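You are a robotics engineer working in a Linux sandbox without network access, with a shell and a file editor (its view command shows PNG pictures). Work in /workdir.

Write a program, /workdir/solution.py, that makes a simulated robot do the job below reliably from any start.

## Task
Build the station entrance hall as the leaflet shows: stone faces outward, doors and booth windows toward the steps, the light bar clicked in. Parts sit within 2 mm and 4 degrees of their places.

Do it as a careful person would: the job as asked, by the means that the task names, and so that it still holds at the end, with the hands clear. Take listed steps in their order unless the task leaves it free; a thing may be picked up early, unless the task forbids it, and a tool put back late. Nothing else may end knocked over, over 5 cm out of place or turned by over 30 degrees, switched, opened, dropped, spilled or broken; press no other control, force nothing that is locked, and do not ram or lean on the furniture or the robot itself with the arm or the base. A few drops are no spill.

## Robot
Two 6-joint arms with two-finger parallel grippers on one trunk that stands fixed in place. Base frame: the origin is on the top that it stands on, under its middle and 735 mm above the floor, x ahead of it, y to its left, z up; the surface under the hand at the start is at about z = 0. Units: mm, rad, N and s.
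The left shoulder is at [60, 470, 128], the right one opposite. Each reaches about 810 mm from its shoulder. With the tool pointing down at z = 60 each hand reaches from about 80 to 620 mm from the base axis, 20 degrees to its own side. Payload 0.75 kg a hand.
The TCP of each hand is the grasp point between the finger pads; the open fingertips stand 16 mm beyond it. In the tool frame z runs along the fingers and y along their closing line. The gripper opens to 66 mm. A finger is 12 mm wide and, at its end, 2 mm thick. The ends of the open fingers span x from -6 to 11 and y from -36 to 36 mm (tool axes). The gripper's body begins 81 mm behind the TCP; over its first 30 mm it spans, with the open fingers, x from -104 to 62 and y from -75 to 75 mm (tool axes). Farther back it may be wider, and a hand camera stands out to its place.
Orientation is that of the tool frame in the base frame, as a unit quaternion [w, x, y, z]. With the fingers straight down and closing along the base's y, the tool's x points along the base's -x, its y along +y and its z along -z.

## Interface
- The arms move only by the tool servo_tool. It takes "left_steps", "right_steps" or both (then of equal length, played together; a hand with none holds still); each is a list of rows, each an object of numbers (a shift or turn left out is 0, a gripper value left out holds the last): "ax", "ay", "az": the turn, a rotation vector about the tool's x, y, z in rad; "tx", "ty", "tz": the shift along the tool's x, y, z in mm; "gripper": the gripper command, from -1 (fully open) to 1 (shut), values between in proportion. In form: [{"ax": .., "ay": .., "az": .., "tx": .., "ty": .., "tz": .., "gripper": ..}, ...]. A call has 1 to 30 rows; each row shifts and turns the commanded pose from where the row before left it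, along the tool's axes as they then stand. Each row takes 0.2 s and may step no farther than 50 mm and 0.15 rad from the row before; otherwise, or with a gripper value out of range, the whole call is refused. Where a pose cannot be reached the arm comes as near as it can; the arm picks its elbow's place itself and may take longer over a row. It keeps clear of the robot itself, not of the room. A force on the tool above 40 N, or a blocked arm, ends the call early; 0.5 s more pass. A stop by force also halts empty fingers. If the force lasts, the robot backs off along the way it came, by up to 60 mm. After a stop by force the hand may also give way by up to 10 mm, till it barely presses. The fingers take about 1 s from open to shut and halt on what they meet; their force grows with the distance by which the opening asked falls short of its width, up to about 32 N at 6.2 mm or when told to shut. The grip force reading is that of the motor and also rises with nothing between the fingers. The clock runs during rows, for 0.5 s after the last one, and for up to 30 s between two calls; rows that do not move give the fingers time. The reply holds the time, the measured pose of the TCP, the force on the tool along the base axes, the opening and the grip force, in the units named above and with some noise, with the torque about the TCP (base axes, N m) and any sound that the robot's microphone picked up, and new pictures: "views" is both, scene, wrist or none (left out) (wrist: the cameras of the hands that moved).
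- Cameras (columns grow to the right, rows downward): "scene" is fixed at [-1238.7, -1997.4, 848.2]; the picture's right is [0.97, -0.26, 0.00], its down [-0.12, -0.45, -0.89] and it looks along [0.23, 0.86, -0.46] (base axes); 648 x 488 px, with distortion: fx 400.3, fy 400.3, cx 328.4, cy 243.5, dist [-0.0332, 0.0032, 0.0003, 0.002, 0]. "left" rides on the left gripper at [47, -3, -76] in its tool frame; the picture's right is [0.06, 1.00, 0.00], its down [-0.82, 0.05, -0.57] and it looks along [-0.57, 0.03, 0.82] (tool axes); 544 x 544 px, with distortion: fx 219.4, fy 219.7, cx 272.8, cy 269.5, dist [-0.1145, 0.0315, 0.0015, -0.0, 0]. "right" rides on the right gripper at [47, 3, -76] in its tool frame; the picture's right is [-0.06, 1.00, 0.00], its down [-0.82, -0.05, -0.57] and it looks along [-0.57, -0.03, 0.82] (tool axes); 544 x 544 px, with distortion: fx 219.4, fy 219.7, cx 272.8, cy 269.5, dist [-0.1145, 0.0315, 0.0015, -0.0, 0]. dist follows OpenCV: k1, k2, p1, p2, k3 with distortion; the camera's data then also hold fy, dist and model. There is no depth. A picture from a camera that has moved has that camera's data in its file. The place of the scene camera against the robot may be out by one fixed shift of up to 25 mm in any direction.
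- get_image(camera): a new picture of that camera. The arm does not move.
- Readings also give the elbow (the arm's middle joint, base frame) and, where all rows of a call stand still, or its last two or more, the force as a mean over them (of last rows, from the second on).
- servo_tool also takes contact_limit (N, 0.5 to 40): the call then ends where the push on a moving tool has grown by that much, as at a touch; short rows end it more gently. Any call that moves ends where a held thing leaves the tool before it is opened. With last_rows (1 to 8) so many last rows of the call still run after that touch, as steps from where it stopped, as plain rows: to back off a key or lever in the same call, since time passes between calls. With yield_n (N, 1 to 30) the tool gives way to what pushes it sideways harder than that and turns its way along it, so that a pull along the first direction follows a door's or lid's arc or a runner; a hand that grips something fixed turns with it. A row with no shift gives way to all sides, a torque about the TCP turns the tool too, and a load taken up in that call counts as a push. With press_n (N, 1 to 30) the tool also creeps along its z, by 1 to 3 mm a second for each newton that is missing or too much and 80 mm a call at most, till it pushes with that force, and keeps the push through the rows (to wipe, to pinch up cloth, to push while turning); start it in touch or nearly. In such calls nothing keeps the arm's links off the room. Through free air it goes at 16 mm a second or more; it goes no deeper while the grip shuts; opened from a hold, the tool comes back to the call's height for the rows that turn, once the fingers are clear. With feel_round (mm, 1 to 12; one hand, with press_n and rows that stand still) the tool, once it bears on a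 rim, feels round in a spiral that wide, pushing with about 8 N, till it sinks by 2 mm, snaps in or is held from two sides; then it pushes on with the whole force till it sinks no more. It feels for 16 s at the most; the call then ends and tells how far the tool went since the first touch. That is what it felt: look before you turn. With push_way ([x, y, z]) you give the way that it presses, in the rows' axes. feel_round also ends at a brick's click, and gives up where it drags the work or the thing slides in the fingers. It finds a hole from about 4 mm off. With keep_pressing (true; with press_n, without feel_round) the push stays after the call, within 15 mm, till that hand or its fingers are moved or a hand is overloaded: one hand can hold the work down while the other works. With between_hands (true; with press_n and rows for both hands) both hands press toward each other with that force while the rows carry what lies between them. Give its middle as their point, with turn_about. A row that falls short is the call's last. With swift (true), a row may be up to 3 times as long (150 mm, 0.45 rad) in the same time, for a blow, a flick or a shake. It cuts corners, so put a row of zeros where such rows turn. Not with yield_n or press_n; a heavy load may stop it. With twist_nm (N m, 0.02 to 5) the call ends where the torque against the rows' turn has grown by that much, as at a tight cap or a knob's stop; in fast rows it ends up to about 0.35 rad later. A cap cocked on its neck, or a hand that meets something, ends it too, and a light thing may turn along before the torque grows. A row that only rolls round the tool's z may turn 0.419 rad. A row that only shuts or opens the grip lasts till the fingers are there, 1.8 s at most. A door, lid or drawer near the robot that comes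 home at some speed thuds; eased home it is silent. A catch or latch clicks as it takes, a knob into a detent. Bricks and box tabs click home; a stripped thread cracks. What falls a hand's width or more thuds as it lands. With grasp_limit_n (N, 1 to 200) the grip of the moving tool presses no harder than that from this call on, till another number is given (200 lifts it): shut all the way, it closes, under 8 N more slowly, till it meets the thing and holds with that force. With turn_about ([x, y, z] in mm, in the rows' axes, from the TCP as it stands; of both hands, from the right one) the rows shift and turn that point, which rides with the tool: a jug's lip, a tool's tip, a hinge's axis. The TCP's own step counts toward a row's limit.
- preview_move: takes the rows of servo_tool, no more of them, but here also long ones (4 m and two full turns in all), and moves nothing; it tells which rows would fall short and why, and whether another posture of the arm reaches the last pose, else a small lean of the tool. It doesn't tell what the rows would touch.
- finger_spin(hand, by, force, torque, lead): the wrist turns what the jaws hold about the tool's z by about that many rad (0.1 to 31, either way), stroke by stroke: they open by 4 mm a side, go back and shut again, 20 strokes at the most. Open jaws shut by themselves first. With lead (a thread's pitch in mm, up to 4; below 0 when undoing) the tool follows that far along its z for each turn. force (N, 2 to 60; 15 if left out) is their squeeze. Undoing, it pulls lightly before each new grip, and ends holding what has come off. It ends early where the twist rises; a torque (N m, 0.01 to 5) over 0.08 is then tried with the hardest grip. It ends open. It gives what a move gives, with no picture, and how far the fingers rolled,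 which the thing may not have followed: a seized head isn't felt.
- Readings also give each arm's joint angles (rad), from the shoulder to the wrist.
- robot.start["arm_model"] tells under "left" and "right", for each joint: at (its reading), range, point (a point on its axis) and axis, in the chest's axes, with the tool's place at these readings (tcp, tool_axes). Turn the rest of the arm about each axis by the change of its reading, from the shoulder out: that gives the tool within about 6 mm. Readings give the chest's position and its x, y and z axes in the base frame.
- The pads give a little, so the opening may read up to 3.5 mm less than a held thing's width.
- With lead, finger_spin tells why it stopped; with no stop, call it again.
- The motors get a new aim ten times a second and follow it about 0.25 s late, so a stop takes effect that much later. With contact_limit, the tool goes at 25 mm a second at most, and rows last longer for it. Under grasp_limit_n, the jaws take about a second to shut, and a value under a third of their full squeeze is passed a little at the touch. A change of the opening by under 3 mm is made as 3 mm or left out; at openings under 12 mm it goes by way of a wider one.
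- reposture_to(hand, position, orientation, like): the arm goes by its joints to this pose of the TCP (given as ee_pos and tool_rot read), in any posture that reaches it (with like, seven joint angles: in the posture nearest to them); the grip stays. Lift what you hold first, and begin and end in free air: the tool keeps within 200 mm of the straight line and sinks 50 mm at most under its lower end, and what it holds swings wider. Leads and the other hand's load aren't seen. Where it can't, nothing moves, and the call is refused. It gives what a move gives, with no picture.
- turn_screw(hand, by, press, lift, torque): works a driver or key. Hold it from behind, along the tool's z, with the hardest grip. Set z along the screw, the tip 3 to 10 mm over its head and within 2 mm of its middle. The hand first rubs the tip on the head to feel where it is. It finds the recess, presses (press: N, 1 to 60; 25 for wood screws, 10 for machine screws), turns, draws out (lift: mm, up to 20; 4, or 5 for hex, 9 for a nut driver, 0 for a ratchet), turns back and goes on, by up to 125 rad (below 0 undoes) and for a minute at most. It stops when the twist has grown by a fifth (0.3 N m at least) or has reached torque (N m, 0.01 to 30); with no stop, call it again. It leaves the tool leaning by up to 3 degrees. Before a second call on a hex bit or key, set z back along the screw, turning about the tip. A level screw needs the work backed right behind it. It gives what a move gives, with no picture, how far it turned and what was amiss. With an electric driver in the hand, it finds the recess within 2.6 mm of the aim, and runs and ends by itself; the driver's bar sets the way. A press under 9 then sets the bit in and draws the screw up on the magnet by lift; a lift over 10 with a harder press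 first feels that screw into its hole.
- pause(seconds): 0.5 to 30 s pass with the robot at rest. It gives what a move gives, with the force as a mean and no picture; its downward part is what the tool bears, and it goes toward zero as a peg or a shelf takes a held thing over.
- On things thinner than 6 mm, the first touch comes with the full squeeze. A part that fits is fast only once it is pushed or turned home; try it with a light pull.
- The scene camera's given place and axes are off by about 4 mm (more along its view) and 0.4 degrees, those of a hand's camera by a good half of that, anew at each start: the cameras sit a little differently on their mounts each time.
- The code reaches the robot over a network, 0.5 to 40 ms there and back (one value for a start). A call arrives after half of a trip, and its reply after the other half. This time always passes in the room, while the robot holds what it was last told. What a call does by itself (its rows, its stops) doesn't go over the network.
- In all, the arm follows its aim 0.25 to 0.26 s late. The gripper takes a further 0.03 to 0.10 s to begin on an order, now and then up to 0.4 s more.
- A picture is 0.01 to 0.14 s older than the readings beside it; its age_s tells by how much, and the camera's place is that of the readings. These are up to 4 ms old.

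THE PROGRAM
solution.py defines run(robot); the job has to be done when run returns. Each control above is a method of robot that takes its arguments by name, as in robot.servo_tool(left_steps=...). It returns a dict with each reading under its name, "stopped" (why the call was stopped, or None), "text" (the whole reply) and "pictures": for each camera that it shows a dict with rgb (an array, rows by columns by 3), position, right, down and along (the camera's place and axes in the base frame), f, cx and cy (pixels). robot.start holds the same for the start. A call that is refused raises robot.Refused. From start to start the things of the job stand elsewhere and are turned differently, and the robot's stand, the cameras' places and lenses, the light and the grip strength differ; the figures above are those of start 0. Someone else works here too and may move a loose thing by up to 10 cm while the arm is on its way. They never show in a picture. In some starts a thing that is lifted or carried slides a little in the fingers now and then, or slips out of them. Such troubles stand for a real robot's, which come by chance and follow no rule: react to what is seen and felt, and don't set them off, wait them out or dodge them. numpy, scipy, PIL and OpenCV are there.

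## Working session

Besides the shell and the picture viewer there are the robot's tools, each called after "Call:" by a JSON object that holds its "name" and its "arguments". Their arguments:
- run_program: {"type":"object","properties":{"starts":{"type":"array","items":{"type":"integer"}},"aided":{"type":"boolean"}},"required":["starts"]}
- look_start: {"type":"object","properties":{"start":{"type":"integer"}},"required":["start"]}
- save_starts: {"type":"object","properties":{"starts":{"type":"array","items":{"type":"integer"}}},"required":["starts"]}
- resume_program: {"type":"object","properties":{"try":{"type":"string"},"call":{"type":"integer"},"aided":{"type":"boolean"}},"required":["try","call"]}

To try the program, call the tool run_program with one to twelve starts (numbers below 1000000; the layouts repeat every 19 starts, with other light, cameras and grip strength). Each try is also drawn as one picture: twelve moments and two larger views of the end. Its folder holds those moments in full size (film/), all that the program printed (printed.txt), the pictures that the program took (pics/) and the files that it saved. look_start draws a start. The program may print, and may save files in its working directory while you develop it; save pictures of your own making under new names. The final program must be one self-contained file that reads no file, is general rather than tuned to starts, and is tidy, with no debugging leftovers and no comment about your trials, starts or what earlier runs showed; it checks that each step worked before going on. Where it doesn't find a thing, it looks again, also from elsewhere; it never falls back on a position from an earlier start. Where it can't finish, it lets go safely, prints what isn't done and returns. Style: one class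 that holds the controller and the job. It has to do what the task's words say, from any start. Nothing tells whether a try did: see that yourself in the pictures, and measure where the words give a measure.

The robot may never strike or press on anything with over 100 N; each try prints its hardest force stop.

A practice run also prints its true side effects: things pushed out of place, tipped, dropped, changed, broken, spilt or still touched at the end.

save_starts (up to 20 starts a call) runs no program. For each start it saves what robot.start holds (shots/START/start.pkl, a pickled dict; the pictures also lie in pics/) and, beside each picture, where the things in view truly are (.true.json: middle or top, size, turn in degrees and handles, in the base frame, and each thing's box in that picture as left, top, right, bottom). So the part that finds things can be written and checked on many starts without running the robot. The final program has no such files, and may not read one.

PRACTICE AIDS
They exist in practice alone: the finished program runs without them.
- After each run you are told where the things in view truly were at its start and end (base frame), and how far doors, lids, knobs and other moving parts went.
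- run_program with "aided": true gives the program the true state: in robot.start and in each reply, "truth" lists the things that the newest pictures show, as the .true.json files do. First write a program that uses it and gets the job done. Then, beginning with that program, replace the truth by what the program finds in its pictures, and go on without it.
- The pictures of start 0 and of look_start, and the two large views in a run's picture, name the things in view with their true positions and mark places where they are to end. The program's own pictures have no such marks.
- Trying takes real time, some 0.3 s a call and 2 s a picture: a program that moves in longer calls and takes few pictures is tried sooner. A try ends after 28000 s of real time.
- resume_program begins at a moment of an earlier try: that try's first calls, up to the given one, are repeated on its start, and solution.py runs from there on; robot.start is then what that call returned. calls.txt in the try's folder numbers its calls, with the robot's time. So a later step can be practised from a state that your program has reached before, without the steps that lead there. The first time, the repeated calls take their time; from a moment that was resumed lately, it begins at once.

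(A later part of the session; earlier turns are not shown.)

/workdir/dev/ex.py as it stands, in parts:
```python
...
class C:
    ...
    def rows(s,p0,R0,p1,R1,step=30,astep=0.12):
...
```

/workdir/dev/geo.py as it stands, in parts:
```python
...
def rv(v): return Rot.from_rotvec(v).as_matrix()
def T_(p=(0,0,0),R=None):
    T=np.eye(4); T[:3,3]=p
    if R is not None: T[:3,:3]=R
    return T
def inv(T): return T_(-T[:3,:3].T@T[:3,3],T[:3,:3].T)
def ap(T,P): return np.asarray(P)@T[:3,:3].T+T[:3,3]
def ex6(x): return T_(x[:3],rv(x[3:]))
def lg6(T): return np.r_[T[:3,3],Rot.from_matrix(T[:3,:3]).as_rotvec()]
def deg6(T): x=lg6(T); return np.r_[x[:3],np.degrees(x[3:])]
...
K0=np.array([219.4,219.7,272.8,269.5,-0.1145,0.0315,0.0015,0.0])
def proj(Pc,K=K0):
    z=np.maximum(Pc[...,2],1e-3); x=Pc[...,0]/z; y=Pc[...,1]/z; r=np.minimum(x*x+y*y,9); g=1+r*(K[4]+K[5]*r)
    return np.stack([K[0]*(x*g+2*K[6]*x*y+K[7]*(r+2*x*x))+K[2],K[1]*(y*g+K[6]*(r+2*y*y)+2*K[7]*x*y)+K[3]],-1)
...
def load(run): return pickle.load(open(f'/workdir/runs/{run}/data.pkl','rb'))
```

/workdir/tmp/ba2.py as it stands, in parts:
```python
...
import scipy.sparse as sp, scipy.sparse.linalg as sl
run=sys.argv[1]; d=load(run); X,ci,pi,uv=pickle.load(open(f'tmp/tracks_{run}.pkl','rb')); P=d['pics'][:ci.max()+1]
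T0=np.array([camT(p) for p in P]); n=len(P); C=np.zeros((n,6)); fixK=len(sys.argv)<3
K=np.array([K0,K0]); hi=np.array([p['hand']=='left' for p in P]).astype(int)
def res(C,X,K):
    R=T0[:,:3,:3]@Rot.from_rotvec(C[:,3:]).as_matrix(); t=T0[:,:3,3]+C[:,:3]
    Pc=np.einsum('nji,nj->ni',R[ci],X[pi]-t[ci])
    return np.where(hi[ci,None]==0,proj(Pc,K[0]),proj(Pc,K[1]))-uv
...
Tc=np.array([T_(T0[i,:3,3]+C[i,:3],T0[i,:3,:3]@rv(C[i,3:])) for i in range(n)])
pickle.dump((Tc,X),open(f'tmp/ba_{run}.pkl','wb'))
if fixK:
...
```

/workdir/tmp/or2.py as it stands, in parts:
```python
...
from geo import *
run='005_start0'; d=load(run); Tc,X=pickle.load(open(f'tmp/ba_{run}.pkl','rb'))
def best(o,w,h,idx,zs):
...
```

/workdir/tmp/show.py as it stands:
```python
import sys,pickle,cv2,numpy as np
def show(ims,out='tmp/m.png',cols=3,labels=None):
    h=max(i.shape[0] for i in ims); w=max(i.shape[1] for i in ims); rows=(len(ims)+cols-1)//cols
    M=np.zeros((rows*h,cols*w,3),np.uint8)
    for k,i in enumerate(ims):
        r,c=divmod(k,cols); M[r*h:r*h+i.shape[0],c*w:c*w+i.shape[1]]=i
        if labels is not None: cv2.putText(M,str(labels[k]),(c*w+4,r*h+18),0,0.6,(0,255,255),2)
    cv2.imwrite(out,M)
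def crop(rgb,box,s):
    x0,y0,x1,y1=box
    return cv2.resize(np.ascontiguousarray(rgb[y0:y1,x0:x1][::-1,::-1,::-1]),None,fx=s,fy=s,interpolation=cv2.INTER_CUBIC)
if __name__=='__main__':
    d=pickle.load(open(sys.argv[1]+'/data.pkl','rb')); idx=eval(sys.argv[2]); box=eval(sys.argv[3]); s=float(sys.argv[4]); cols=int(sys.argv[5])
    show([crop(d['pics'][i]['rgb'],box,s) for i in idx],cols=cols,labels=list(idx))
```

View /workdir/tmp/m.png

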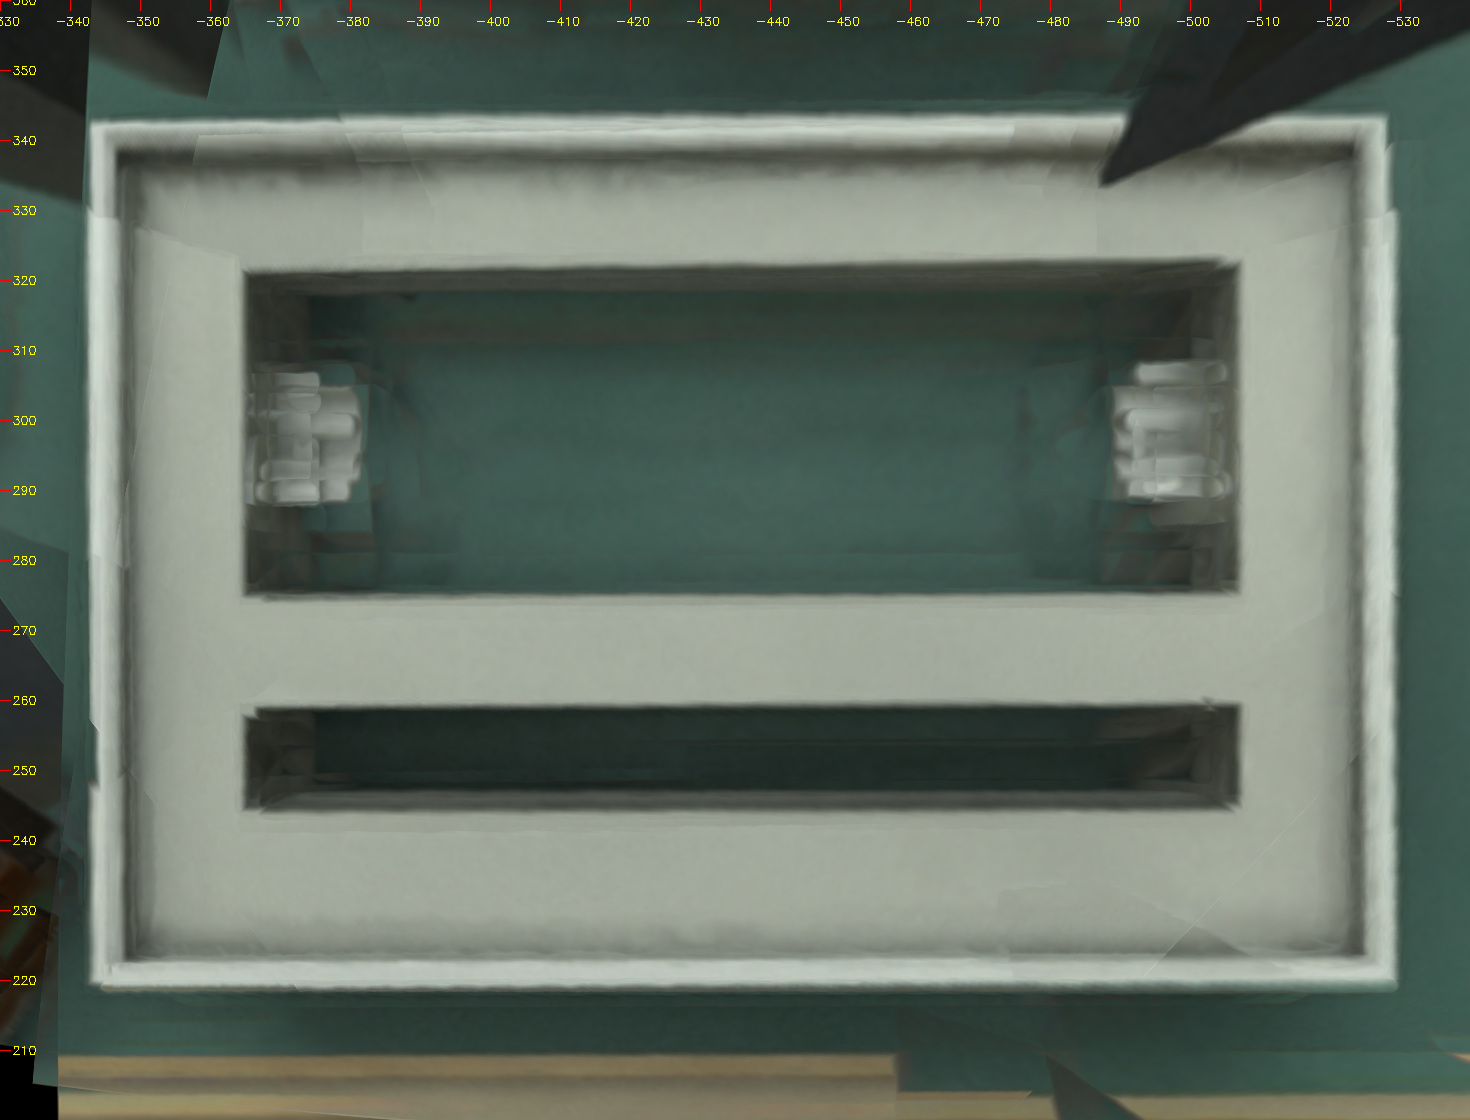

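```bash
cd /workdir
cat > dev/shapes.py <<'E'
import numpy as np
from scipy.spatial import ConvexHull
from geo import *

def box(x0,x1,y0,y1,z0,z1,m): return np.array([(x,y,z) for x in(x0,x1) for y in(y0,y1) for z in(z0,z1)],float),m
def block(w,d,z0,z1,m,x=0,y=0): return box(x-w/2,x+w/2,y-d/2,y+d/2,z0,z1,m)
def lathe(rings,m,n=16):
    a=(np.arange(n)+.5)*2*np.pi/n
    return np.vstack([np.c_[r*np.cos(a),r*np.sin(a),np.full(n,z)] for r,z in rings]),m
def slab(w,d,z0,z1,m,holes):
    ys=sorted({-d/2,d/2}|{h[3]+s*h[1]/2 for h in holes for s in(-1,1)}); out=[]
    for y0,y1 in zip(ys,ys[1:]):
        xs=[-w/2]+sorted(h[2]+s*h[0]/2 for h in holes if abs((y0+y1)/2-h[3])<h[1]/2 for s in(-1,1))+[w/2]
        out+=[box(a,b,y0,y1,z0,z1,m) for a,b in zip(xs[::2],xs[1::2])]
    return out

class Shape:
    def __init__(s,solids,step=2.5):
        planes=[];starts=[];mats=[];E=[];s.solids=solids;s.edges=[]
        for V,m in solids:
            h=ConvexHull(V); eq,face=np.unique(h.equations.round(5),axis=0,return_inverse=True)
            starts.append(len(planes)); planes+=list(eq); mats+=[m]*len(eq)
            for i,(tri,nb) in enumerate(zip(h.simplices,h.neighbors)):
                for k,j in enumerate(nb):
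                    if i<j and face[i]!=face[j]:
                        a,b=V[np.delete(tri,k)]; L=np.linalg.norm(b-a); n=max(1,int(L/step))
                        for t in (np.arange(n)+.5)/n: E.append(np.r_[a+t*(b-a),(b-a)/L,eq[face[i],:3],eq[face[j],:3],len(s.edges)])
                        s.edges.append((a,b,m))
        s.planes=np.array(planes,np.float32); s.starts=np.array(starts); s.mats=np.array(mats)
        s.owner=np.repeat(np.arange(len(starts)),np.diff(np.r_[starts,len(planes)]))
        E=np.array(E); V=np.vstack([v for v,_ in solids]); s.lo,s.hi=V.min(0),V.max(0); s.V=V
        s.mid=(s.lo+s.hi)/2; s.rad=np.linalg.norm(V-s.mid,axis=1).max()
        n1,n2=E[:,6:9],E[:,9:12]
        a,b=s.depth(E[:,:3]+.15*(n1-.6*n2))>0,s.depth(E[:,:3]+.15*(n2-.6*n1))>0
        E=E[(a|b)]
        s.pts,s.dirs,s.n1,s.n2,s.eid=E[:,:3],E[:,3:6],E[:,6:9],E[:,9:12],E[:,12].astype(int)
    def depth(s,P):
        """signed distance (lower bound) of points to the surface; below 0 inside"""
        return np.maximum.reduceat(P.astype(np.float32)@s.planes[:,:3].T+s.planes[:,3],s.starts,1).min(1)
    def cast(s,o,D):
        den=D.astype(np.float32)@s.planes[:,:3].T; den[den==0]=1e-9
        t=-(s.planes[:,:3]@o+s.planes[:,3]).astype(np.float32)/den
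        tin=np.where(den<0,t,-np.inf); a=np.maximum.reduceat(tin,s.starts,1); b=np.minimum.reduceat(np.where(den>0,t,np.inf),s.starts,1)
        a[(a>b)|(a<=0)]=np.inf; k=a.argmin(1)
        return a[np.arange(len(D)),k],np.where(s.owner==k[:,None],tin,-np.inf).argmax(1)

def cast(bodies,o,D):
    """bodies: list of (shape,T); D unit rays -> distance, body index, material, normal"""
    t=np.full(len(D),np.inf); who=np.full(len(D),-1); mat=np.zeros(len(D),int); N=np.zeros((len(D),3))
    for i,(sh,T) in enumerate(bodies):
        ol=T[:3,:3].T@(o-T[:3,3]); Dl=D@T[:3,:3]
        with np.errstate(divide='ignore',invalid='ignore'):
            a,b=(sh.lo-ol)/Dl,(sh.hi-ol)/Dl
        near,far=np.minimum(a,b).max(1),np.maximum(a,b).min(1)
        k=np.flatnonzero((near<=far)&(far>0)&(near<t))
        for k in np.array_split(k,1+len(k)*len(sh.planes)//2000000) if len(k) else []:
            ti,pl=sh.cast(ol,Dl[k]); ok=ti<t[k]; k,pl=k[ok],pl[ok]
            t[k]=ti[ok]; who[k]=i; mat[k]=sh.mats[pl]; N[k]=sh.planes[pl,:3]@T[:3,:3].T
    return t,who,mat,N

# materials: colour of a face that looks up
ANY,HIDE,MAT,TABLE,PLY,PAVE,PIT,STONE,WHITE,CREAM,SAND,SLATE,BROWN,GREEN,TEAL,GLASS,LED,ORANGE,DARK,RED,WOOD=range(21)
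COL=np.array([(0,0,0),(0,0,0),(70,108,92),(185,170,130),(165,145,100),(160,166,160),(85,90,88),(170,175,160),(200,208,198),(200,200,165),(190,185,125),(85,98,100),
  (105,70,52),(35,75,40),(75,145,115),(25,32,36),(250,252,250),(240,190,120),(40,42,42),(120,45,25),(165,130,80)],float)
def shade(mat,N): return COL[mat]*(0.55+0.45*np.clip(N[:,2],-0.4,1))[:,None]

def samples(bodies,i,Tc,K=K0,d=1.0):
    """visible edge points of body i: index, pixel, image normal, expected contrast"""
    sh,T=bodies[i]; Tm=inv(Tc)@T; P=ap(Tm,sh.pts); f1=((sh.n1@Tm[:3,:3].T)*P).sum(1)<0; f2=((sh.n2@Tm[:3,:3].T)*P).sum(1)<0
    sharp=(sh.n1*sh.n2).sum(1)<0.8; uv=proj(P,K)
    k=np.flatnonzero(((f1!=f2)|(f1&sharp))&(P[:,2]>10)&(uv.min(1)>5)&(uv.max(1)<538))
    P,uv=P[k],uv[k]; dr=sh.dirs[k]@Tm[:3,:3].T; tg=proj(P+dr*.2,K)-uv; L=np.linalg.norm(tg,axis=1); n=np.c_[-tg[:,1],tg[:,0]]/(L[:,None]+1e-9)
    side=np.cross(P,dr); side/=np.linalg.norm(side,axis=1)[:,None]+1e-9
    side*=(d*.2/((proj(P+side*.2,K)-uv)*n).sum(1))[:,None]
    D=np.vstack([P-side,P+side,P]); dist=np.linalg.norm(D,axis=1); m=len(k)
    t,who,mat,N=cast(bodies,Tc[:3,3],(D/dist[:,None])@Tc[:3,:3].T)
    c=shade(mat,N); A,B,C=slice(0,m),slice(m,2*m),slice(2*m,None)
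    ok=(t[C]>dist[C]-0.6)&(mat[A]!=HIDE)&(mat[B]!=HIDE)&((who[A]==i)|(who[B]==i))&(L*P[:,2]/K[0]>.05)
    ok&=np.minimum(t[A],t[B])>dist[C]-12
    dc=c[B]-c[A]; known=(mat[A]!=ANY)&(mat[B]!=ANY)
    ok&=(np.abs(dc).max(1)>12)
    return k[ok],uv[ok],n[ok],(dc*known[:,None])[ok]

def pick(img,uv):
    uv=uv.astype(np.float32); return cv2.remap(img,uv[...,0],uv[...,1],cv2.INTER_CUBIC,borderMode=cv2.BORDER_REPLICATE)
def peaks(img,uv,n,dc,reach,top=4):
    """candidate edge offsets along each normal and their strength"""
    o=np.arange(-reach-1.5,reach+1.6,.5); tg=np.c_[n[:,1],-n[:,0]]
    pr=sum(pick(img,uv[:,None]+o[None,:,None]*n[:,None]+s*tg[:,None]) for s in(-1,0,1))/3
    g=pr[:,3:]+pr[:,2:-1]-pr[:,1:-2]-pr[:,:-3]; o=o[1:-2]+.25
    L=np.linalg.norm(dc,axis=1); mag=np.linalg.norm(g,axis=2)/2
    r=np.where(L[:,None]>45,np.einsum('nkc,nc->nk',g,dc/(L[:,None]+1e-9))/2,mag)
    a,b,c=r[:,:-2],r[:,1:-1],r[:,2:]; st=np.where((b>a)&(b>=c)&(b>5),b,0)
    off=o[1:-1]+.25*(a-c)/np.minimum(a-2*b+c,-1e-6)
    k=np.argsort(-st,1)[:,:top]; st=np.take_along_axis(st,k,1)
    return np.where(st>0,np.take_along_axis(off,k,1),0),st
def match(off,st,pred,sig):
    """soft choice among the candidates -> residual, weight"""
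    e=off-pred[:,None]; w=np.minimum(st,60)**1.5*np.exp(-.5*(e/sig)**2); S=w.sum(1)
    return (w*e).sum(1)/(S+1e-9),S/(S+40)
def draw(rgb,bodies,Tc,idx,box=(0,0,544,544),s=2,K=K0):
    x0,y0,x1,y1=[int(v) for v in box]
    im=cv2.resize(np.ascontiguousarray(rgb[y0:y1,x0:x1,::-1]),None,fx=s,fy=s,interpolation=cv2.INTER_CUBIC)
    for i in idx:
        k,uv,n,dc=samples(bodies,i,Tc,K)
        for p in ((uv-[x0,y0]+.5)*s-.5).round().astype(int):
            if 0<=p[0]<im.shape[1] and 0<=p[1]<im.shape[0]: im[p[1],p[0]]=(0,0,255) if s<2.5 else im[p[1],p[0]]; cv2.circle(im,tuple(int(v) for v in p),1,(0,0,255),-1) if s>=2.5 else 0
    return np.ascontiguousarray(im[::-1,::-1])
E
cat > dev/parts.py <<'E'
from shapes import *
PH=10; SD=4
def sockets(c=.3):
    S=[(174,14,0,50),(174,14,0,-14),(46,12,0,18)][:2]+[(12,46,s*80.5,18) for s in(-1,1)]+[(36,14,s*44,18) for s in(-1,1)]+[(30,18,0,30)]+[(16,16,(k-2.5)*32.2,-48.5) for k in range(6)]
    return [(w+2*c,d+2*c,x,y) for w,d,x,y in S]
PLATE=Shape(slab(189,127,-SD,0,PAVE,sockets())+[block(189,127,-PH,-SD,PIT)])
COLUMN=Shape([block(16,16,0,4,SAND),lathe([(6,4),(5,96)],SAND),block(16,16,97,100,SAND),lathe([(2,100),(2,105),(1,106)],SAND,8)])
WALL=Shape([block(174,14,0,4,PAVE),block(150,5,4,100,STONE)]+[block(14,14,4,100,STONE,x=s*80) for s in(-1,1)])
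SIDE=Shape([block(46,12,0,4,PAVE),block(46,5,4,100,STONE)])
FRAME=Shape(slab(187,125,18,22,WHITE,[(180,118,0,0)])+slab(177,115,0,18,STONE,[(146,48,0,18),(146,15,0,-30)]))
def gable(w,d,z0,z1,z2,m): return np.array([(x,y,z) for y in(-d/2,d/2) for x,z in((-w/2,z0),(w/2,z0),(-w/2,z1),(w/2,z1),(0,z2))],float),m
ROOF=Shape([gable(179,117,0,5,28,SLATE),block(32,32,20,40,STONE)]+slab(32,32,40,44,STONE,[(25,25,0,0)]))
TURRET=Shape([block(24,24,0,35,STONE),block(28,28,35,38,WHITE),lathe([(3,38),(3,43),(2,44)],STONE,8)])
DOME=Shape([lathe([(12,0),(12,12),(11,16.6),(8.5,20.5),(4.6,23),(1.5,24)],TEAL),lathe([(1.5,24),(.3,30)],TEAL,6)])
BOOTH=Shape([block(30,18,0,33,GREEN),block(32,20,33,36,WHITE)])
BENCH=Shape([block(36,14,0,4,PIT),block(36,12,4,8,BROWN),block(36,3,8,17,BROWN)])
BAR=Shape([block(140,12,0,8,LED)])
GROUND=Shape([box(-500,900,-1200,1200,-10,0,TABLE),box(185,640,-570,200,0,9,MAT)],step=500)
def pose(x,y,z,yaw=-90): return T_((x,y,z),rv([0,0,np.radians(yaw)]))
E
cat > tmp/fitall.py <<'E'
"""joint fit: cameras (SIFT tracks + model edges), body poses; then per-edge offsets"""
import sys,importlib; sys.path[:0]=['dev','tmp']
from parts import *
from show import show
import scipy.sparse as sp
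run='005_start0'; d=load(run); P=d['pics'][:57]; n=len(P)
X,ci,pi,uv0=pickle.load(open(f'tmp/tracks_{run}.pkl','rb'))
import os
names=['plate','win','door','s1','s2']+['c%d'%i for i in range(6)]+['frame','roof','turret','dome','booth','bench']
shapes=[PLATE,WALL,WALL,SIDE,SIDE]+[COLUMN]*6+[FRAME,ROOF,TURRET,DOME,BOOTH,BENCH]
T0=[pose(353,-205,19),pose(405,35,9),pose(350,35,9),pose(295,85,9),pose(295,-15,9)]+[pose(235,135-40*i,9) for i in range(6)]+[pose(275,-435,9),pose(430,-450,9),pose(469,-153,9,145),pose(475,-312,9),pose(229,-152,9,142),pose(218,-311,9,143)]
fm={}
for h in('left','right'):
    L=[p['rgb'].max(2) for p in P if p['hand']==h]
    m=np.percentile(L,80,axis=0)<70; m[300:]|=np.percentile(L,50,axis=0)[300:]<110; m[:200]=0; fm[h]=cv2.dilate(m.astype(np.uint8),np.ones((11,11)))
def state():
    if os.path.exists('tmp/fitall.pkl'): return pickle.load(open('tmp/fitall.pkl','rb'))
    Tc,X=pickle.load(open(f'tmp/ba_{run}.pkl','rb')); c=np.array([356.3,-204,21.8]); c2=np.array([352,-203,19])
    Tc[:,:3,3]=(Tc[:,:3,3]-c)*1.02+c2
    return Tc,(X-c)*1.02+c2,[t.copy() for t in T0]
def measure(Tc,TB,reach):
    bodies=list(zip(shapes,TB))+[(GROUND,np.eye(4))]; M=[]
    for j,p in enumerate(P):
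        img=p['rgb'].astype(np.float32)
        for i in range(len(shapes)):
            k,uv,nn,dc=samples(bodies,i,Tc[j]); ok=fm[p['hand']][uv[:,1].astype(int),uv[:,0].astype(int)]==0
            ok&=np.linalg.norm(ap(TB[i],shapes[i].pts[k])-Tc[j][:3,3],axis=1)<300
            if ok.sum()<5: continue
            k,uv,nn,dc=k[ok],uv[ok],nn[ok],dc[ok]; M.append((j,i,k,uv,nn,*peaks(img,uv,nn,dc,reach)))
    return M
def fit(Tc,X,TB,reach,sigs):
    M=measure(Tc,TB,reach); nb=len(TB); m=6*n+6*nb
    for sig in sigs:
        H=np.zeros((m,m)); g=np.zeros(m)
        for j,i,k,uv,nn,off,st in M:
            pts=shapes[i].pts[k]; f=lambda A,B:((proj(ap(inv(A)@B,pts))-uv)*nn).sum(1)
            p0=f(Tc[j],TB[i]); e,w=match(off,st,p0,sig); w*=0.1
            J=np.array([(f(Tc[j]@ex6(x),TB[i])-p0)/1e-5 for x in np.eye(6)*1e-5]+[(f(Tc[j],TB[i]@ex6(x))-p0)/1e-5 for x in np.eye(6)*1e-5]).T
            ix=np.r_[6*j:6*j+6,6*n+6*i:6*n+6*i+6]; H[np.ix_(ix,ix)]+=J.T@(J*w[:,None]); g[ix]+=J.T@(w*e)
        for i in range(nb):
            W=np.array([.01,.01,.01,1e6,1e6,1] if i==0 else [10,10,1e3,1e7,1e7,1e3]); ix=np.arange(6*n+6*i,6*n+6*i+6); H[ix,ix]+=W; g[ix]-=W*lg6(inv(T0[i])@TB[i])
        def res(Tc,X): return proj(np.einsum('nji,nj->ni',Tc[ci,:3,:3],X[pi]-Tc[ci,:3,3]))-uv0
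        r=res(Tc,X); e=np.linalg.norm(r,axis=1); w=1/np.sqrt(1+(e/.5)**2)*(e<3); rows=[];cols=[];vals=[];ar=np.arange(len(r))
        def add(J,c):
            for a in(0,1): rows.append(ar*2+a);cols.append(c);vals.append(J[:,a]*w)
        for k in range(6): add((res(Tc@ex6(np.eye(6)[k]*1e-5),X)-r)/1e-5,ci*6+k)
        for k in range(3): add((res(Tc,X+np.eye(3)[k]*1e-4)-r)/1e-4,m+pi*3+k)
        J=sp.csr_matrix((np.concatenate(vals),(np.concatenate(rows),np.concatenate(cols))),shape=(2*len(r),m+X.size))
        A=(J.T@J+sp.eye(m+X.size)*1e-4).tocsc(); b=-J.T@(r*w[:,None]).ravel(); B=A[:m,m:]; Dd=A[m:,m:].tobsr((3,3)); Di=sp.bsr_matrix((np.linalg.inv(Dd.data),Dd.indices,Dd.indptr),shape=Dd.shape)
        dc=np.linalg.solve((A[:m,:m]-B@Di@B.T).toarray()+H,b[:m]+g-B@(Di@b[m:])); X=X+(Di@(b[m:]-B.T@dc)).reshape(-1,3)
        Tc=np.array([Tc[j]@ex6(dc[6*j:6*j+6]) for j in range(n)]); TB=[TB[i]@ex6(dc[6*n+6*i:6*n+6*i+6]) for i in range(nb)]
    return Tc,X,TB
def edges(Tc,TB,shape,reach=3,minw=25):
    M=[m for m in measure(Tc,TB,reach) if shapes[m[1]] is shape]; G={}
    for ei,(a,b,mt) in enumerate(shape.edges):
        G.setdefault(tuple(np.where(abs(a-b)>1e-6,np.nan if (abs(a-b)>1e-6).sum()==1 else a,a).round(2).astype(str)),[]).append(ei)
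    for key,es in sorted(G.items()):
        x=np.zeros(3); rows=[]
        for j,i,k,uv,nn,off,st in M:
            s=np.isin(shape.eid[k],es)
            if s.any():
                f=lambda x:((proj(ap(inv(Tc[j])@TB[i],shape.pts[k[s]]+x))-uv[s])*nn[s]).sum(1)
                rows.append((np.array([f(v*1e-3)/1e-3 for v in np.eye(3)]).T,off[s],st[s]))
        if not rows: continue
        J,off,st=[np.vstack(r) for r in zip(*rows)]
        for sig in (2,1.5,1,1,.7,.7,.5,.5):
            e,w=match(off,st,J@x,sig); H=J.T@(J*w[:,None])+np.eye(3)*.5; x+=np.linalg.solve(H,J.T@(w*e)-.5*x)
        if w.sum()>minw: print('  ',' '.join('%14s'%('-' if v=='nan' else '%s>%.2f%s'%(v,float(v)+x[c],'?' if np.linalg.inv(H)[c,c]>.1 else '')) for c,v in enumerate(key)),' w %d/%d'%(w.sum(),len(w)))
def view(Tc,TB,name,idx,s=None,cols=3,size=600):
    bodies=list(zip(shapes,TB))+[(GROUND,np.eye(4))]; i=names.index(name); ims=[]
    for j in idx:
        uv=proj(ap(inv(Tc[j])@TB[i],shapes[i].V)); c=(uv.min(0)+uv.max(0))/2; r=min(270,(uv.max(0)-uv.min(0)).max()/2+8); c=np.clip(c,r,544-r)
        ims.append(draw(P[j]['rgb'],bodies,Tc[j],[i],(*(c-r),*(c+r)),size/2/r))
    show(ims,cols=cols,labels=idx)
if __name__=='__main__':
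    Tc,X,TB=state()
    for reach,sigs in eval(sys.argv[1]): Tc,X,TB=fit(Tc,X,TB,reach,sigs)
    pickle.dump((Tc,X,TB),open('tmp/fitall.pkl','wb'))
    for nm,T,t0 in zip(names,TB,T0): print(nm,T[:3,3],deg6(inv(t0)@T)[3:],end='; ')
    print()
    for nm in sys.argv[2:]: print(nm); edges(Tc,TB,shapes[names.index(nm)])
E
time python3 tmp/fitall.py "[(10,[6,5,4,3,3]),(5,[3,2,2,1.5]),(4,[1.5,1,1])]" plate frame
```

```text
plate [ 352.36 -200.53   20.79] [-0.01 -0.02 -0.03]; win [405.22  35.7    8.99] [ 0.01 -0.   -0.01]; door [350.41  35.2    9.  ] [ 0.01  0.   -0.05]; s1 [294.93  85.38   9.  ] [ 0.  -0.   0.3]; s2 [294.91 -14.89   9.  ] [ 0.   -0.   -0.05]; c0 [234.87 135.95   9.  ] [ 0.   -0.    0.76]; c1 [234.79  95.41   9.  ] [0.   0.   0.55]; c2 [234.96  55.39   9.  ] [ 0.   -0.    0.96]; c3 [234.97  14.92   9.  ] [ 0.   -0.    0.12]; c4 [234.86 -25.06   9.01] [ 0.   -0.    0.61]; c5 [234.78 -65.12   9.01] [ 0.   -0.   -1.36]; frame [ 275.04 -435.5     8.97] [-0.   -0.01 -0.02]; roof [ 430.74 -450.81    9.02] [-0.    0.01 -0.12]; turret [ 469.34 -153.39    8.99] [-0.    0.    0.01]; dome [ 474.94 -312.44    8.99] [0. 0. 0.]; booth [ 228.85 -152.29    8.99] [ 0.   -0.   -0.25]; bench [ 217.43 -311.46    9.02] [-0.    0.    0.07]; 
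plate
     -15.3>-15.19              -       0.0>0.06  w 81/96
     -24.4>-24.22              -      0.0>-0.04  w 84/98
     -25.7>-25.95              -       0.0>0.16  w 59/74
     -40.0>-40.02              -       0.0>0.08  w 83/97
     -56.6>-56.41              -      0.0>-0.15  w 85/100
     -62.3>-62.38              -      0.0>-0.15  w 59/75
       -7.8>-7.85              -      0.0>-0.02  w 75/84
     -72.2>-72.10              -       0.0>0.15  w 107/130
     -74.2>-74.13              -       0.0>0.06  w 240/287
     -86.8>-86.74              -    -4.0>-2.06?  w 47/53
     -86.8>-86.63              -      0.0>-0.24  w 256/300
     -87.3>-87.77              -    -4.0>-2.59?  w 25/30
     -87.3>-87.56              -      0.0>-0.03  w 168/190
     -88.8>-88.53              -      0.0>-0.07  w 115/138
     -94.5>-93.94              -    -10.0>-8.51  w 176/342
     -94.5>-94.47              -     -4.0>-0.16  w 492/667
     -94.5>-94.51              -       0.0>0.12  w 741/900
       15.3>15.26              -       0.0>0.17  w 92/102
       24.4>24.27              -       0.0>0.01  w 85/94
       25.7>25.98              -       0.0>0.07  w 66/73
       40.0>40.01              -      0.0>-0.10  w 85/95
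       56.6>56.43              -       0.0>0.03  w 87/96
       62.3>62.41              -       0.0>0.03  w 62/68
         7.8>7.91              -      0.0>-0.08  w 81/91
       72.2>72.19              -      0.0>-0.02  w 89/99
       74.2>74.17              -       0.0>0.15  w 191/209
       86.8>86.50              -       0.0>0.19  w 197/217
       87.3>87.52              -       0.0>0.19  w 132/147
       88.8>88.58              -       0.0>0.13  w 94/104
       94.5>95.10              -    -10.0>-6.53  w 179/370
       94.5>94.04              -     -4.0>-5.05  w 527/785
       94.5>94.48              -       0.0>0.23  w 642/733
                -   -21.3>-21.44    -4.0>-2.20?  w 285/322
                -   -21.3>-21.44       0.0>0.24  w 994/1136
                -   -40.2>-39.75    -4.0>-4.51?  w 50/57
                -   -40.2>-40.17      0.0>-0.02  w 604/690
                -     -5.3>-5.12      0.0>-0.90  w 450/514
                -   -56.8>-56.87    -4.0>-2.65?  w 113/124
                -   -56.8>-56.50       0.0>0.26  w 581/677
                -     -6.7>-6.91    -4.0>-2.91?  w 224/245
                -     -6.7>-7.06      0.0>-0.20  w 914/1042
                -   -63.5>-62.03   -10.0>-11.88  w 278/770
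                -   -63.5>-62.79     -4.0>-6.30  w 673/1498
                -   -63.5>-63.50       0.0>0.08  w 1074/1261
                -     10.7>10.69       0.0>0.08  w 374/435
                -     20.7>20.69       0.0>0.08  w 156/181
                -     25.3>25.43    -4.0>-2.30?  w 118/134
                -     25.3>25.24      0.0>-0.32  w 384/441
                -     39.3>40.03    -4.0>-3.95?  w 34/38
                -     39.3>39.31      0.0>-0.21  w 177/222
                -     41.3>41.22       0.0>0.91  w 452/536
                -     42.7>42.69    -4.0>-3.77?  w 130/142
                -     42.7>42.88      0.0>-0.04  w 968/1106
                -     57.3>57.34    -4.0>-1.13?  w 123/135
                -     57.3>57.49      0.0>-0.48  w 1050/1195
                -     63.5>62.78  -10.0>-12.20?  w 76/136
                -     63.5>63.33    -4.0>-1.92?  w 246/272
                -     63.5>63.36      0.0>-0.16  w 998/1283
frame
    -73.0>-73.77?              -     0.0>-0.53?  w 36/143
     -73.0>-73.23              -     18.0>17.28  w 268/357
     -88.5>-89.87              -      0.0>-0.70  w 149/210
     -88.5>-88.98              -     18.0>17.90  w 302/416
     -90.0>-90.32              -     18.0>16.24  w 308/399
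     -90.0>-89.47              -     22.0>20.89  w 475/608
     -93.5>-91.45              -     18.0>14.92  w 169/241
     -93.5>-93.16              -     22.0>22.28  w 512/589
       73.0>74.57              -     0.0>-1.42?  w 61/181
       73.0>73.56              -     18.0>17.59  w 210/237
       88.5>89.10              -     18.0>18.19  w 304/367
       90.0>90.19              -     18.0>17.13  w 288/374
       90.0>89.45              -     22.0>21.38  w 336/373
       93.5>93.00              -     22.0>22.95  w 328/365
                -   -22.5>-21.38      0.0>-3.28  w 142/236
                -   -22.5>-22.40     18.0>17.76  w 594/654
                -   -37.5>-37.60      0.0>0.87?  w 193/231
                -   -37.5>-37.79     18.0>17.76  w 588/652
                -   -57.5>-57.99      0.0>-1.40  w 53/140
                -   -57.5>-57.33     18.0>16.82  w 156/562
                -   -59.0>-58.76     18.0>20.87  w 292/373
                -   -59.0>-58.70     22.0>21.30  w 582/696
                -     -6.0>-6.01       0.0>1.02  w 174/214
                -     -6.0>-6.13     18.0>17.83  w 589/656
                -   -62.5>-62.36     18.0>17.28  w 170/262
                -   -62.5>-62.40     22.0>22.56  w 614/698
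                -     42.0>42.81       0.0>1.45  w 299/492
                -     42.0>43.03     18.0>17.49  w 623/760
                -    57.5>59.91?      0.0>0.91?  w 98/142
                -     57.5>56.80     18.0>18.69  w 503/742
                -     59.0>59.18     18.0>17.07  w 467/603
                -     59.0>58.93     22.0>21.15  w 702/862
                -     62.5>61.94     18.0>17.13  w 187/244
                -     62.5>62.35     22.0>22.55  w 682/871
real	0m21.904s
user	0m38.224s
sys	0m0.648s
```

```bash
cd /workdir && cat > tmp/bias.py <<'E'
import sys; sys.path[:0]=['dev','tmp']
from parts import *
def locate(img,Tc,bodies,i,stages,extra=False):
    sh,T=bodies[i]
    for reach,sigs in stages:
        k,uv,nn,dc=samples(bodies,i,Tc); ok=(sh.pts[k,2]>-.1)&(uv[:,1]<225)&(abs(sh.pts[k,0])<93)&(abs(sh.pts[k,1])<62)|((sh.pts[k,2]>-.1)&(abs(uv[:,0]-277)<55)&(uv[:,1]<290)); k,uv,nn,dc=k[ok],uv[ok],nn[ok],dc[ok]
        off,st=peaks(img,uv,nn,dc,reach); b=0
        for sig in sigs:
            f=lambda A:((proj(ap(inv(A)@T,sh.pts[k]))-uv)*nn).sum(1); p0=f(Tc); sg=-np.sign(dc.sum(1)); e,w=match(off,st,p0+b*sg,sig)
            J=np.array([(f(Tc@ex6(x))-p0)/1e-5 for x in np.eye(6)*1e-5]+[sg]).T
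            x=np.linalg.solve(J.T@(J*w[:,None])+np.diag([.01]*3+[10]*3+[1e-3 if sig<1.2 else 1e6]),J.T@(w*e)); Tc=Tc@ex6(x[:6]); b+=x[6]
    return Tc,b,np.sqrt((w*e*e).sum()/w.sum()),w.sum(),len(w)
for run,idx in (('004_start6',range(10,27)),('005_start0',range(8))):
  d=load(run); bodies=[(PLATE,pose(352,-200,21)),(GROUND,np.eye(4))]
  Tb,_=pickle.load(open(f'tmp/ba_{run}.pkl','rb'))
  for j in idx:
    p=d['pics'][j]; out=[]
    for gam in (1,2.2):
        img=(p['rgb'].astype(np.float32)/160)**gam*160/np.sqrt(gam)
        Tc,b,rms,w,n=locate(img.astype(np.float32),Tb[j],bodies,0,[(14,[8,6,5,4,3]),(6,[3,2,2,1.5]),(3,[1,1,.8,.8,.7])])
        out+=['b %.2f rms %.2f w %d/%d'%(b,rms,w,n)]
    print(j,'dist %.0f'%np.linalg.norm(Tc[:3,3]-[352,-200,21]),out)
E
python3 tmp/bias.py
```

```text
10 dist 234 ['b 0.08 rms 0.21 w 566/636', 'b -0.09 rms 0.21 w 571/635']
11 dist 224 ['b 0.06 rms 0.21 w 657/731', 'b -0.12 rms 0.22 w 661/731']
12 dist 237 ['b 0.11 rms 0.16 w 451/498', 'b -0.09 rms 0.17 w 455/498']
13 dist 229 ['b 0.11 rms 0.19 w 689/766', 'b -0.10 rms 0.19 w 693/766']
14 dist 239 ['b 0.10 rms 0.16 w 489/538', 'b -0.09 rms 0.16 w 492/537']
15 dist 227 ['b 0.13 rms 0.19 w 649/720', 'b -0.07 rms 0.19 w 655/720']
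16 dist 229 ['b 0.12 rms 0.17 w 651/721', 'b -0.07 rms 0.18 w 657/721']
17 dist 219 ['b 0.10 rms 0.20 w 592/652', 'b -0.10 rms 0.21 w 594/652']
18 dist 149 ['b 0.05 rms 0.28 w 395/440', 'b -0.15 rms 0.28 w 395/439']
19 dist 135 ['b 0.02 rms 0.23 w 290/317', 'b -0.19 rms 0.23 w 290/317']
20 dist 140 ['b 0.02 rms 0.21 w 271/297', 'b -0.20 rms 0.22 w 271/297']
21 dist 127 ['b -0.04 rms 0.33 w 361/405', 'b -0.25 rms 0.34 w 361/404']
22 dist 117 ['b -0.04 rms 0.33 w 466/526', 'b -0.25 rms 0.34 w 468/524']
23 dist 121 ['b -0.05 rms 0.33 w 442/494', 'b -0.26 rms 0.33 w 444/494']
24 dist 124 ['b 0.03 rms 0.25 w 323/356', 'b -0.18 rms 0.26 w 324/356']
25 dist 114 ['b 0.03 rms 0.27 w 452/501', 'b -0.18 rms 0.27 w 453/500']
26 dist 118 ['b 0.03 rms 0.26 w 443/488', 'b -0.18 rms 0.26 w 444/487']
0 dist 214 ['b 0.10 rms 0.23 w 608/678', 'b -0.12 rms 0.22 w 612/678']
1 dist 231 ['b 0.25 rms 0.34 w 749/828', 'b 0.01 rms 0.34 w 750/827']
2 dist 224 ['b 0.22 rms 0.33 w 698/777', 'b -0.03 rms 0.33 w 700/777']
3 dist 221 ['b 0.14 rms 0.18 w 675/742', 'b -0.07 rms 0.20 w 678/742']
4 dist 212 ['b 0.12 rms 0.22 w 661/738', 'b -0.11 rms 0.23 w 665/737']
5 dist 221 ['b 0.14 rms 0.18 w 647/711', 'b -0.07 rms 0.20 w 648/711']
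6 dist 213 ['b 0.15 rms 0.21 w 662/745', 'b -0.09 rms 0.22 w 666/745']
7 dist 220 ['b 0.13 rms 0.17 w 644/708', 'b -0.08 rms 0.19 w 645/708']
```

```bash
cd /workdir
python3 - <<'E'
import re
s=open('dev/shapes.py').read()
s=s.replace("""    g=pr[:,3:]+pr[:,2:-1]-pr[:,1:-2]-pr[:,:-3]; o=o[1:-2]+.25
    L=np.linalg.norm(dc,axis=1); mag=np.linalg.norm(g,axis=2)/2
    r=np.where(L[:,None]>45,np.einsum('nkc,nc->nk',g,dc/(L[:,None]+1e-9))/2,mag)
    a,b,c=r[:,:-2],r[:,1:-1],r[:,2:]; st=np.where((b>a)&(b>=c)&(b>5),b,0)
""","""    pr=(np.maximum(pr,0)/255)**2.2
    hi,lo=pr[:,3:]+pr[:,2:-1],pr[:,1:-2]+pr[:,:-3]; g=hi-lo; o=o[1:-2]+.25
    gain=58*((hi+lo).mean(2)/4+.004)**-.545
    L=np.linalg.norm(dc,axis=1); mag=np.linalg.norm(g,axis=2)
    r=np.where(L[:,None]>45,np.einsum('nkc,nc->nk',g,dc/(L[:,None]+1e-9)),mag)
    a,b,c=r[:,:-2],r[:,1:-1],r[:,2:]; st=b*gain[:,1:-1]; st=np.where((b>a)&(b>=c)&(st>5),st,0)
""")
open('dev/shapes.py','w').write(s)
s=open('dev/parts.py').read()
s=s.replace("PH=10; SD=4","PH=12; SD=4").replace("c=.3","c=.4").replace("(174,14,0,50),(174,14,0,-14)","(174,14,0,50.1),(174,14,0,-14.2)").replace("s*80.5","s*80.3").replace("s*44,","s*44.1,").replace("*32.2,-48.5","*32.12,-48.3")
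open('dev/parts.py','w').write(s)
s=open('tmp/fitall.py').read()
s=s.replace("pose(353,-205,19)","pose(352,-200,21)").replace("[10,10,1e3,1e7,1e7,1e3]","[300,300,1e3,1e7,1e7,1e3] if i<13 else [10,10,1e3,1e7,1e7,1e3]")
open('tmp/fitall.py','w').write(s)
E
python3 tmp/fitall.py "[(4,[1.5,1,1]),(3,[1,.8])]" win s1 c0 roof turret booth bench dome; python3 - <<'E'
import sys; sys.path[:0]=['dev','tmp']; sys.argv=['x']
from fitall import *
Tc,X,TB=state(); bodies=list(zip(shapes,TB))+[(GROUND,np.eye(4))]
show([draw(P[j]['rgb'],bodies,Tc[j],range(11),b,3.) for j,b in ((40,(120,100,420,310)),(48,(180,20,480,230)),(52,(70,20,370,230)),(50,(70,60,370,270)))],cols=2)
E
```

```text
plate [ 352.33 -200.26   20.87] [-0.07 -0.02 -0.07]; win [404.98  35.05   9.  ] [ 0.01 -0.01 -0.09]; door [350.05  35.01   9.  ] [ 0.   0.  -0.1]; s1 [295.    85.02   9.  ] [ 0.   -0.    0.03]; s2 [294.99 -14.99   9.  ] [ 0.   -0.    0.07]; c0 [234.99 135.03   9.  ] [ 0.   -0.    0.74]; c1 [234.99  95.     9.  ] [0.   0.   0.49]; c2 [235.01  55.02   9.  ] [-0.   -0.    0.65]; c3 [234.99  14.98   9.  ] [0.  0.  0.9]; c4 [234.99 -25.     9.  ] [ 0.   -0.    0.08]; c5 [234.99 -65.     9.01] [ 0.   -0.   -2.27]; frame [ 274.91 -435.01    8.96] [ 0.   -0.01 -0.05]; roof [ 430.12 -450.08    9.03] [-0.01  0.01 -0.25]; turret [ 469.39 -153.21    8.99] [-0.   -0.   -0.05]; dome [ 474.8  -312.26    9.  ] [ 0.    0.   -0.01]; booth [ 228.95 -151.98    8.99] [ 0.   -0.   -0.43]; bench [ 217.45 -311.18    9.02] [-0.  0.  0.]; 
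win
     -87.0>-86.62     -7.0>-6.57              -  w 152/258
     -87.0>-87.06       7.0>6.96              -  w 100/213
     -87.0>-87.12              -   100.0>100.25  w 27/65
      73.0>73.42?       7.0>7.15              -  w 42/92
       73.0>72.27              -    100.0>99.87  w 38/80
       87.0>86.52     -7.0>-6.33              -  w 138/392
       87.0>85.95       7.0>7.25              -  w 368/595
       87.0>87.22              -     0.0>-0.00?  w 55/79
       87.0>86.96              -    100.0>99.87  w 64/89
                -     -2.5>-3.24    100.0>99.89  w 821/1241
                -     -2.5>-0.81      4.0>5.97?  w 122/766
                -     -7.0>-6.60       0.0>0.12  w 369/1031
                -     -7.0>-6.75    100.0>99.86  w 114/180
                -     -7.0>-6.64       4.0>7.71  w 333/919
                -       2.5>2.93   100.0>100.01  w 818/1240
                -       2.5>0.67      4.0>6.25?  w 64/176
                -       7.0>7.05      0.0>2.26?  w 231/396
                -       7.0>7.31   100.0>100.06  w 81/141
                -       7.0>7.27      4.0>3.47?  w 235/406
s1
     -23.0>-22.98     -2.5>-2.55              -  w 306/565
     -23.0>-22.98       2.5>2.81              -  w 264/491
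     -23.0>-23.24              -    100.0>99.95  w 26/55
       23.0>23.00     -2.5>-2.28              -  w 320/668
       23.0>22.93       2.5>2.62              -  w 276/541
       23.0>22.49              -     0.0>-0.24?  w 40/75
       23.0>22.84              -   100.0>100.01  w 34/57
       23.0>24.46              -      4.0>2.56?  w 27/76
                -     -2.5>-3.17    100.0>99.83  w 286/497
                -     -2.5>-1.69      4.0>4.19?  w 50/387
                -     -6.0>-4.91      0.0>-0.55  w 191/398
                -     -6.0>-5.60       4.0>7.08  w 200/454
                -       2.5>3.15    100.0>99.70  w 249/468
                -      2.5>4.17?      4.0>3.86?  w 26/215
                -       6.0>5.00      0.0>1.62?  w 90/211
                -       6.0>6.01      4.0>7.37?  w 125/280
c0
     -0.38>-1.52?     0.92>0.15?   106.0>105.99  w 34/60
     -0.92>-0.45?   -0.38>-0.69?   106.0>106.10  w 29/60
      -0.92>-1.07              -   106.0>106.17  w 29/52
     -0.98>-0.72?     -4.9>-5.62    96.0>94.89?  w 129/240
     -0.98>-1.57?       4.9>5.56    96.0>96.01?  w 171/326
     -2.78>-3.13?    -4.16>-4.57    96.0>96.01?  w 144/333
     -3.33>-3.32?      4.99>5.77      4.0>4.01?  w 266/368
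      -4.16>-4.60     2.78>3.18?    96.0>96.01?  w 148/236
       -4.9>-5.29   -0.98>-1.54?    96.0>96.01?  w 84/165
       -4.9>-5.27     0.98>1.67?    96.0>96.00?  w 132/194
      -4.99>-4.77   -3.33>-4.59?      4.0>4.00?  w 131/308
       -8.0>-7.13       8.0>7.38              -  w 30/84
       -8.0>-7.67              -      0.0>1.28?  w 96/173
       -8.0>-7.38              -   100.0>100.06  w 178/350
       -8.0>-7.85              -       4.0>8.28  w 134/289
       -8.0>-7.05              -     97.0>96.15  w 45/106
       0.38>0.28?   -0.92>-0.41?   106.0>106.04  w 31/64
       0.38>0.11?     0.92>0.52?   106.0>106.01  w 28/62
        0.77>0.60    -1.85>-2.01              -  w 36/72
        0.92>0.38              -   106.0>106.13  w 26/53
       0.98>1.06?     -4.9>-5.34    96.0>96.00?  w 161/257
       0.98>0.90?       4.9>5.48    96.0>96.00?  w 146/291
        1.85>1.86    -0.77>-0.94              -  w 28/48
        2.78>3.01    -4.16>-4.52    96.0>94.49?  w 291/404
        2.78>2.78      4.16>4.84    96.0>96.01?  w 235/433
        4.16>4.80   -2.78>-2.84?    96.0>96.01?  w 177/258
        4.16>4.00     2.78>3.75?    96.0>94.31?  w 113/234
         4.9>5.48   -0.98>-0.68?    96.0>94.57?  w 110/184
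         4.9>5.28     0.98>1.91?    96.0>96.01?  w 97/171
         8.0>7.38     -8.0>-7.15              -  w 27/80
         8.0>7.26       8.0>7.09              -  w 29/82
         8.0>7.55              -       0.0>0.51  w 136/272
         8.0>6.82              -    100.0>99.93  w 185/362
         8.0>7.57              -       4.0>3.45  w 96/346
         8.0>6.81              -     97.0>97.08  w 57/127
                -    -0.92>-0.61   106.0>105.75  w 30/60
                -     -8.0>-7.36       0.0>0.86  w 148/247
                -     -8.0>-7.24    100.0>99.77  w 153/324
                -     -8.0>-7.92       4.0>8.25  w 202/363
                -     -8.0>-7.22     97.0>97.23  w 62/118
                -       8.0>7.43     0.0>-0.24?  w 105/246
                -       8.0>7.36    100.0>99.16  w 194/389
                -       8.0>7.97       4.0>8.09  w 178/368
                -       8.0>7.24     97.0>96.99  w 50/136
roof
     -12.5>-12.39              -     44.0>43.52  w 35/41
     -16.0>-15.61              -    40.0>40.11?  w 51/56
     -16.0>-15.74              -     44.0>44.01  w 114/132
    -89.5>-89.92?   -58.5>-58.52      5.0>6.63?  w 455/571
    -89.5>-89.99?     58.5>57.90      5.0>6.93?  w 314/361
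     -89.5>-91.00              -      0.0>-0.01  w 68/260
     -89.5>-89.55              -       5.0>5.77  w 592/704
        0.0>0.63?     58.5>57.36    28.0>30.43?  w 286/331
       12.5>12.82              -    44.0>43.16?  w 37/51
       16.0>16.16              -     44.0>44.07  w 106/128
      89.5>89.96?   -58.5>-58.48      5.0>6.74?  w 314/374
       89.5>89.50              -       5.0>6.55  w 263/313
                -   -16.0>-16.32     44.0>43.25  w 115/141
                -   -58.5>-57.96      0.0>2.21?  w 63/597
                -     12.5>11.84    40.0>37.40?  w 39/94
                -     12.5>12.66     44.0>43.23  w 80/99
                -     16.0>15.85     44.0>43.28  w 106/123
turret
     -12.0>-12.31     12.0>11.10              -  w 36/97
     -14.0>-14.25              -     38.0>37.07  w 92/108
      12.0>10.11?   -12.0>-12.74              -  w 30/90
       14.0>13.62              -     35.0>36.80  w 105/129
       14.0>13.79              -     38.0>37.05  w 134/152
                -   -14.0>-14.04     38.0>37.27  w 102/115
                -     12.0>11.75      0.0>0.46?  w 36/95
                -     14.0>13.78     35.0>36.62  w 105/117
                -     14.0>13.94     38.0>36.93  w 125/141
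booth
     -15.0>-15.10     -9.0>-9.02              -  w 63/95
     -15.0>-15.11       9.0>9.05              -  w 61/109
     -15.0>-14.79              -      0.0>0.01?  w 39/65
     -16.0>-16.10              -    33.0>34.78?  w 45/55
     -16.0>-16.19              -     36.0>35.42  w 101/122
       15.0>15.15     -9.0>-9.00              -  w 26/38
       15.0>15.05       9.0>9.24              -  w 44/89
       16.0>15.95              -     33.0>33.50  w 43/57
       16.0>16.03              -     36.0>35.73  w 83/94
                -    -10.0>-9.85     33.0>32.94  w 76/96
                -   -10.0>-10.04     36.0>35.61  w 158/174
                -    -9.0>-9.07?      0.0>0.85?  w 42/80
                -      10.0>9.97     33.0>33.27  w 45/64
                -     10.0>10.01     36.0>35.59  w 133/149
                -       9.0>9.32      0.0>0.92?  w 39/73
bench
     -18.0>-17.72              -      4.0>5.93?  w 36/51
                -     -1.5>-1.06     17.0>16.48  w 70/139
                -    -1.5>-0.89?      8.0>9.40?  w 26/84
                -     -6.0>-6.10      4.0>5.25?  w 73/93
                -     -6.0>-6.46      8.0>10.30  w 62/147
                -     -7.0>-6.96      4.0>6.37?  w 34/123
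                -       1.5>1.51     17.0>17.70  w 79/141
                -       6.0>6.51      4.0>6.48?  w 33/85
                -       6.0>6.52     8.0>10.88?  w 28/128
                -       7.0>6.96      4.0>5.97?  w 26/112
dome
```

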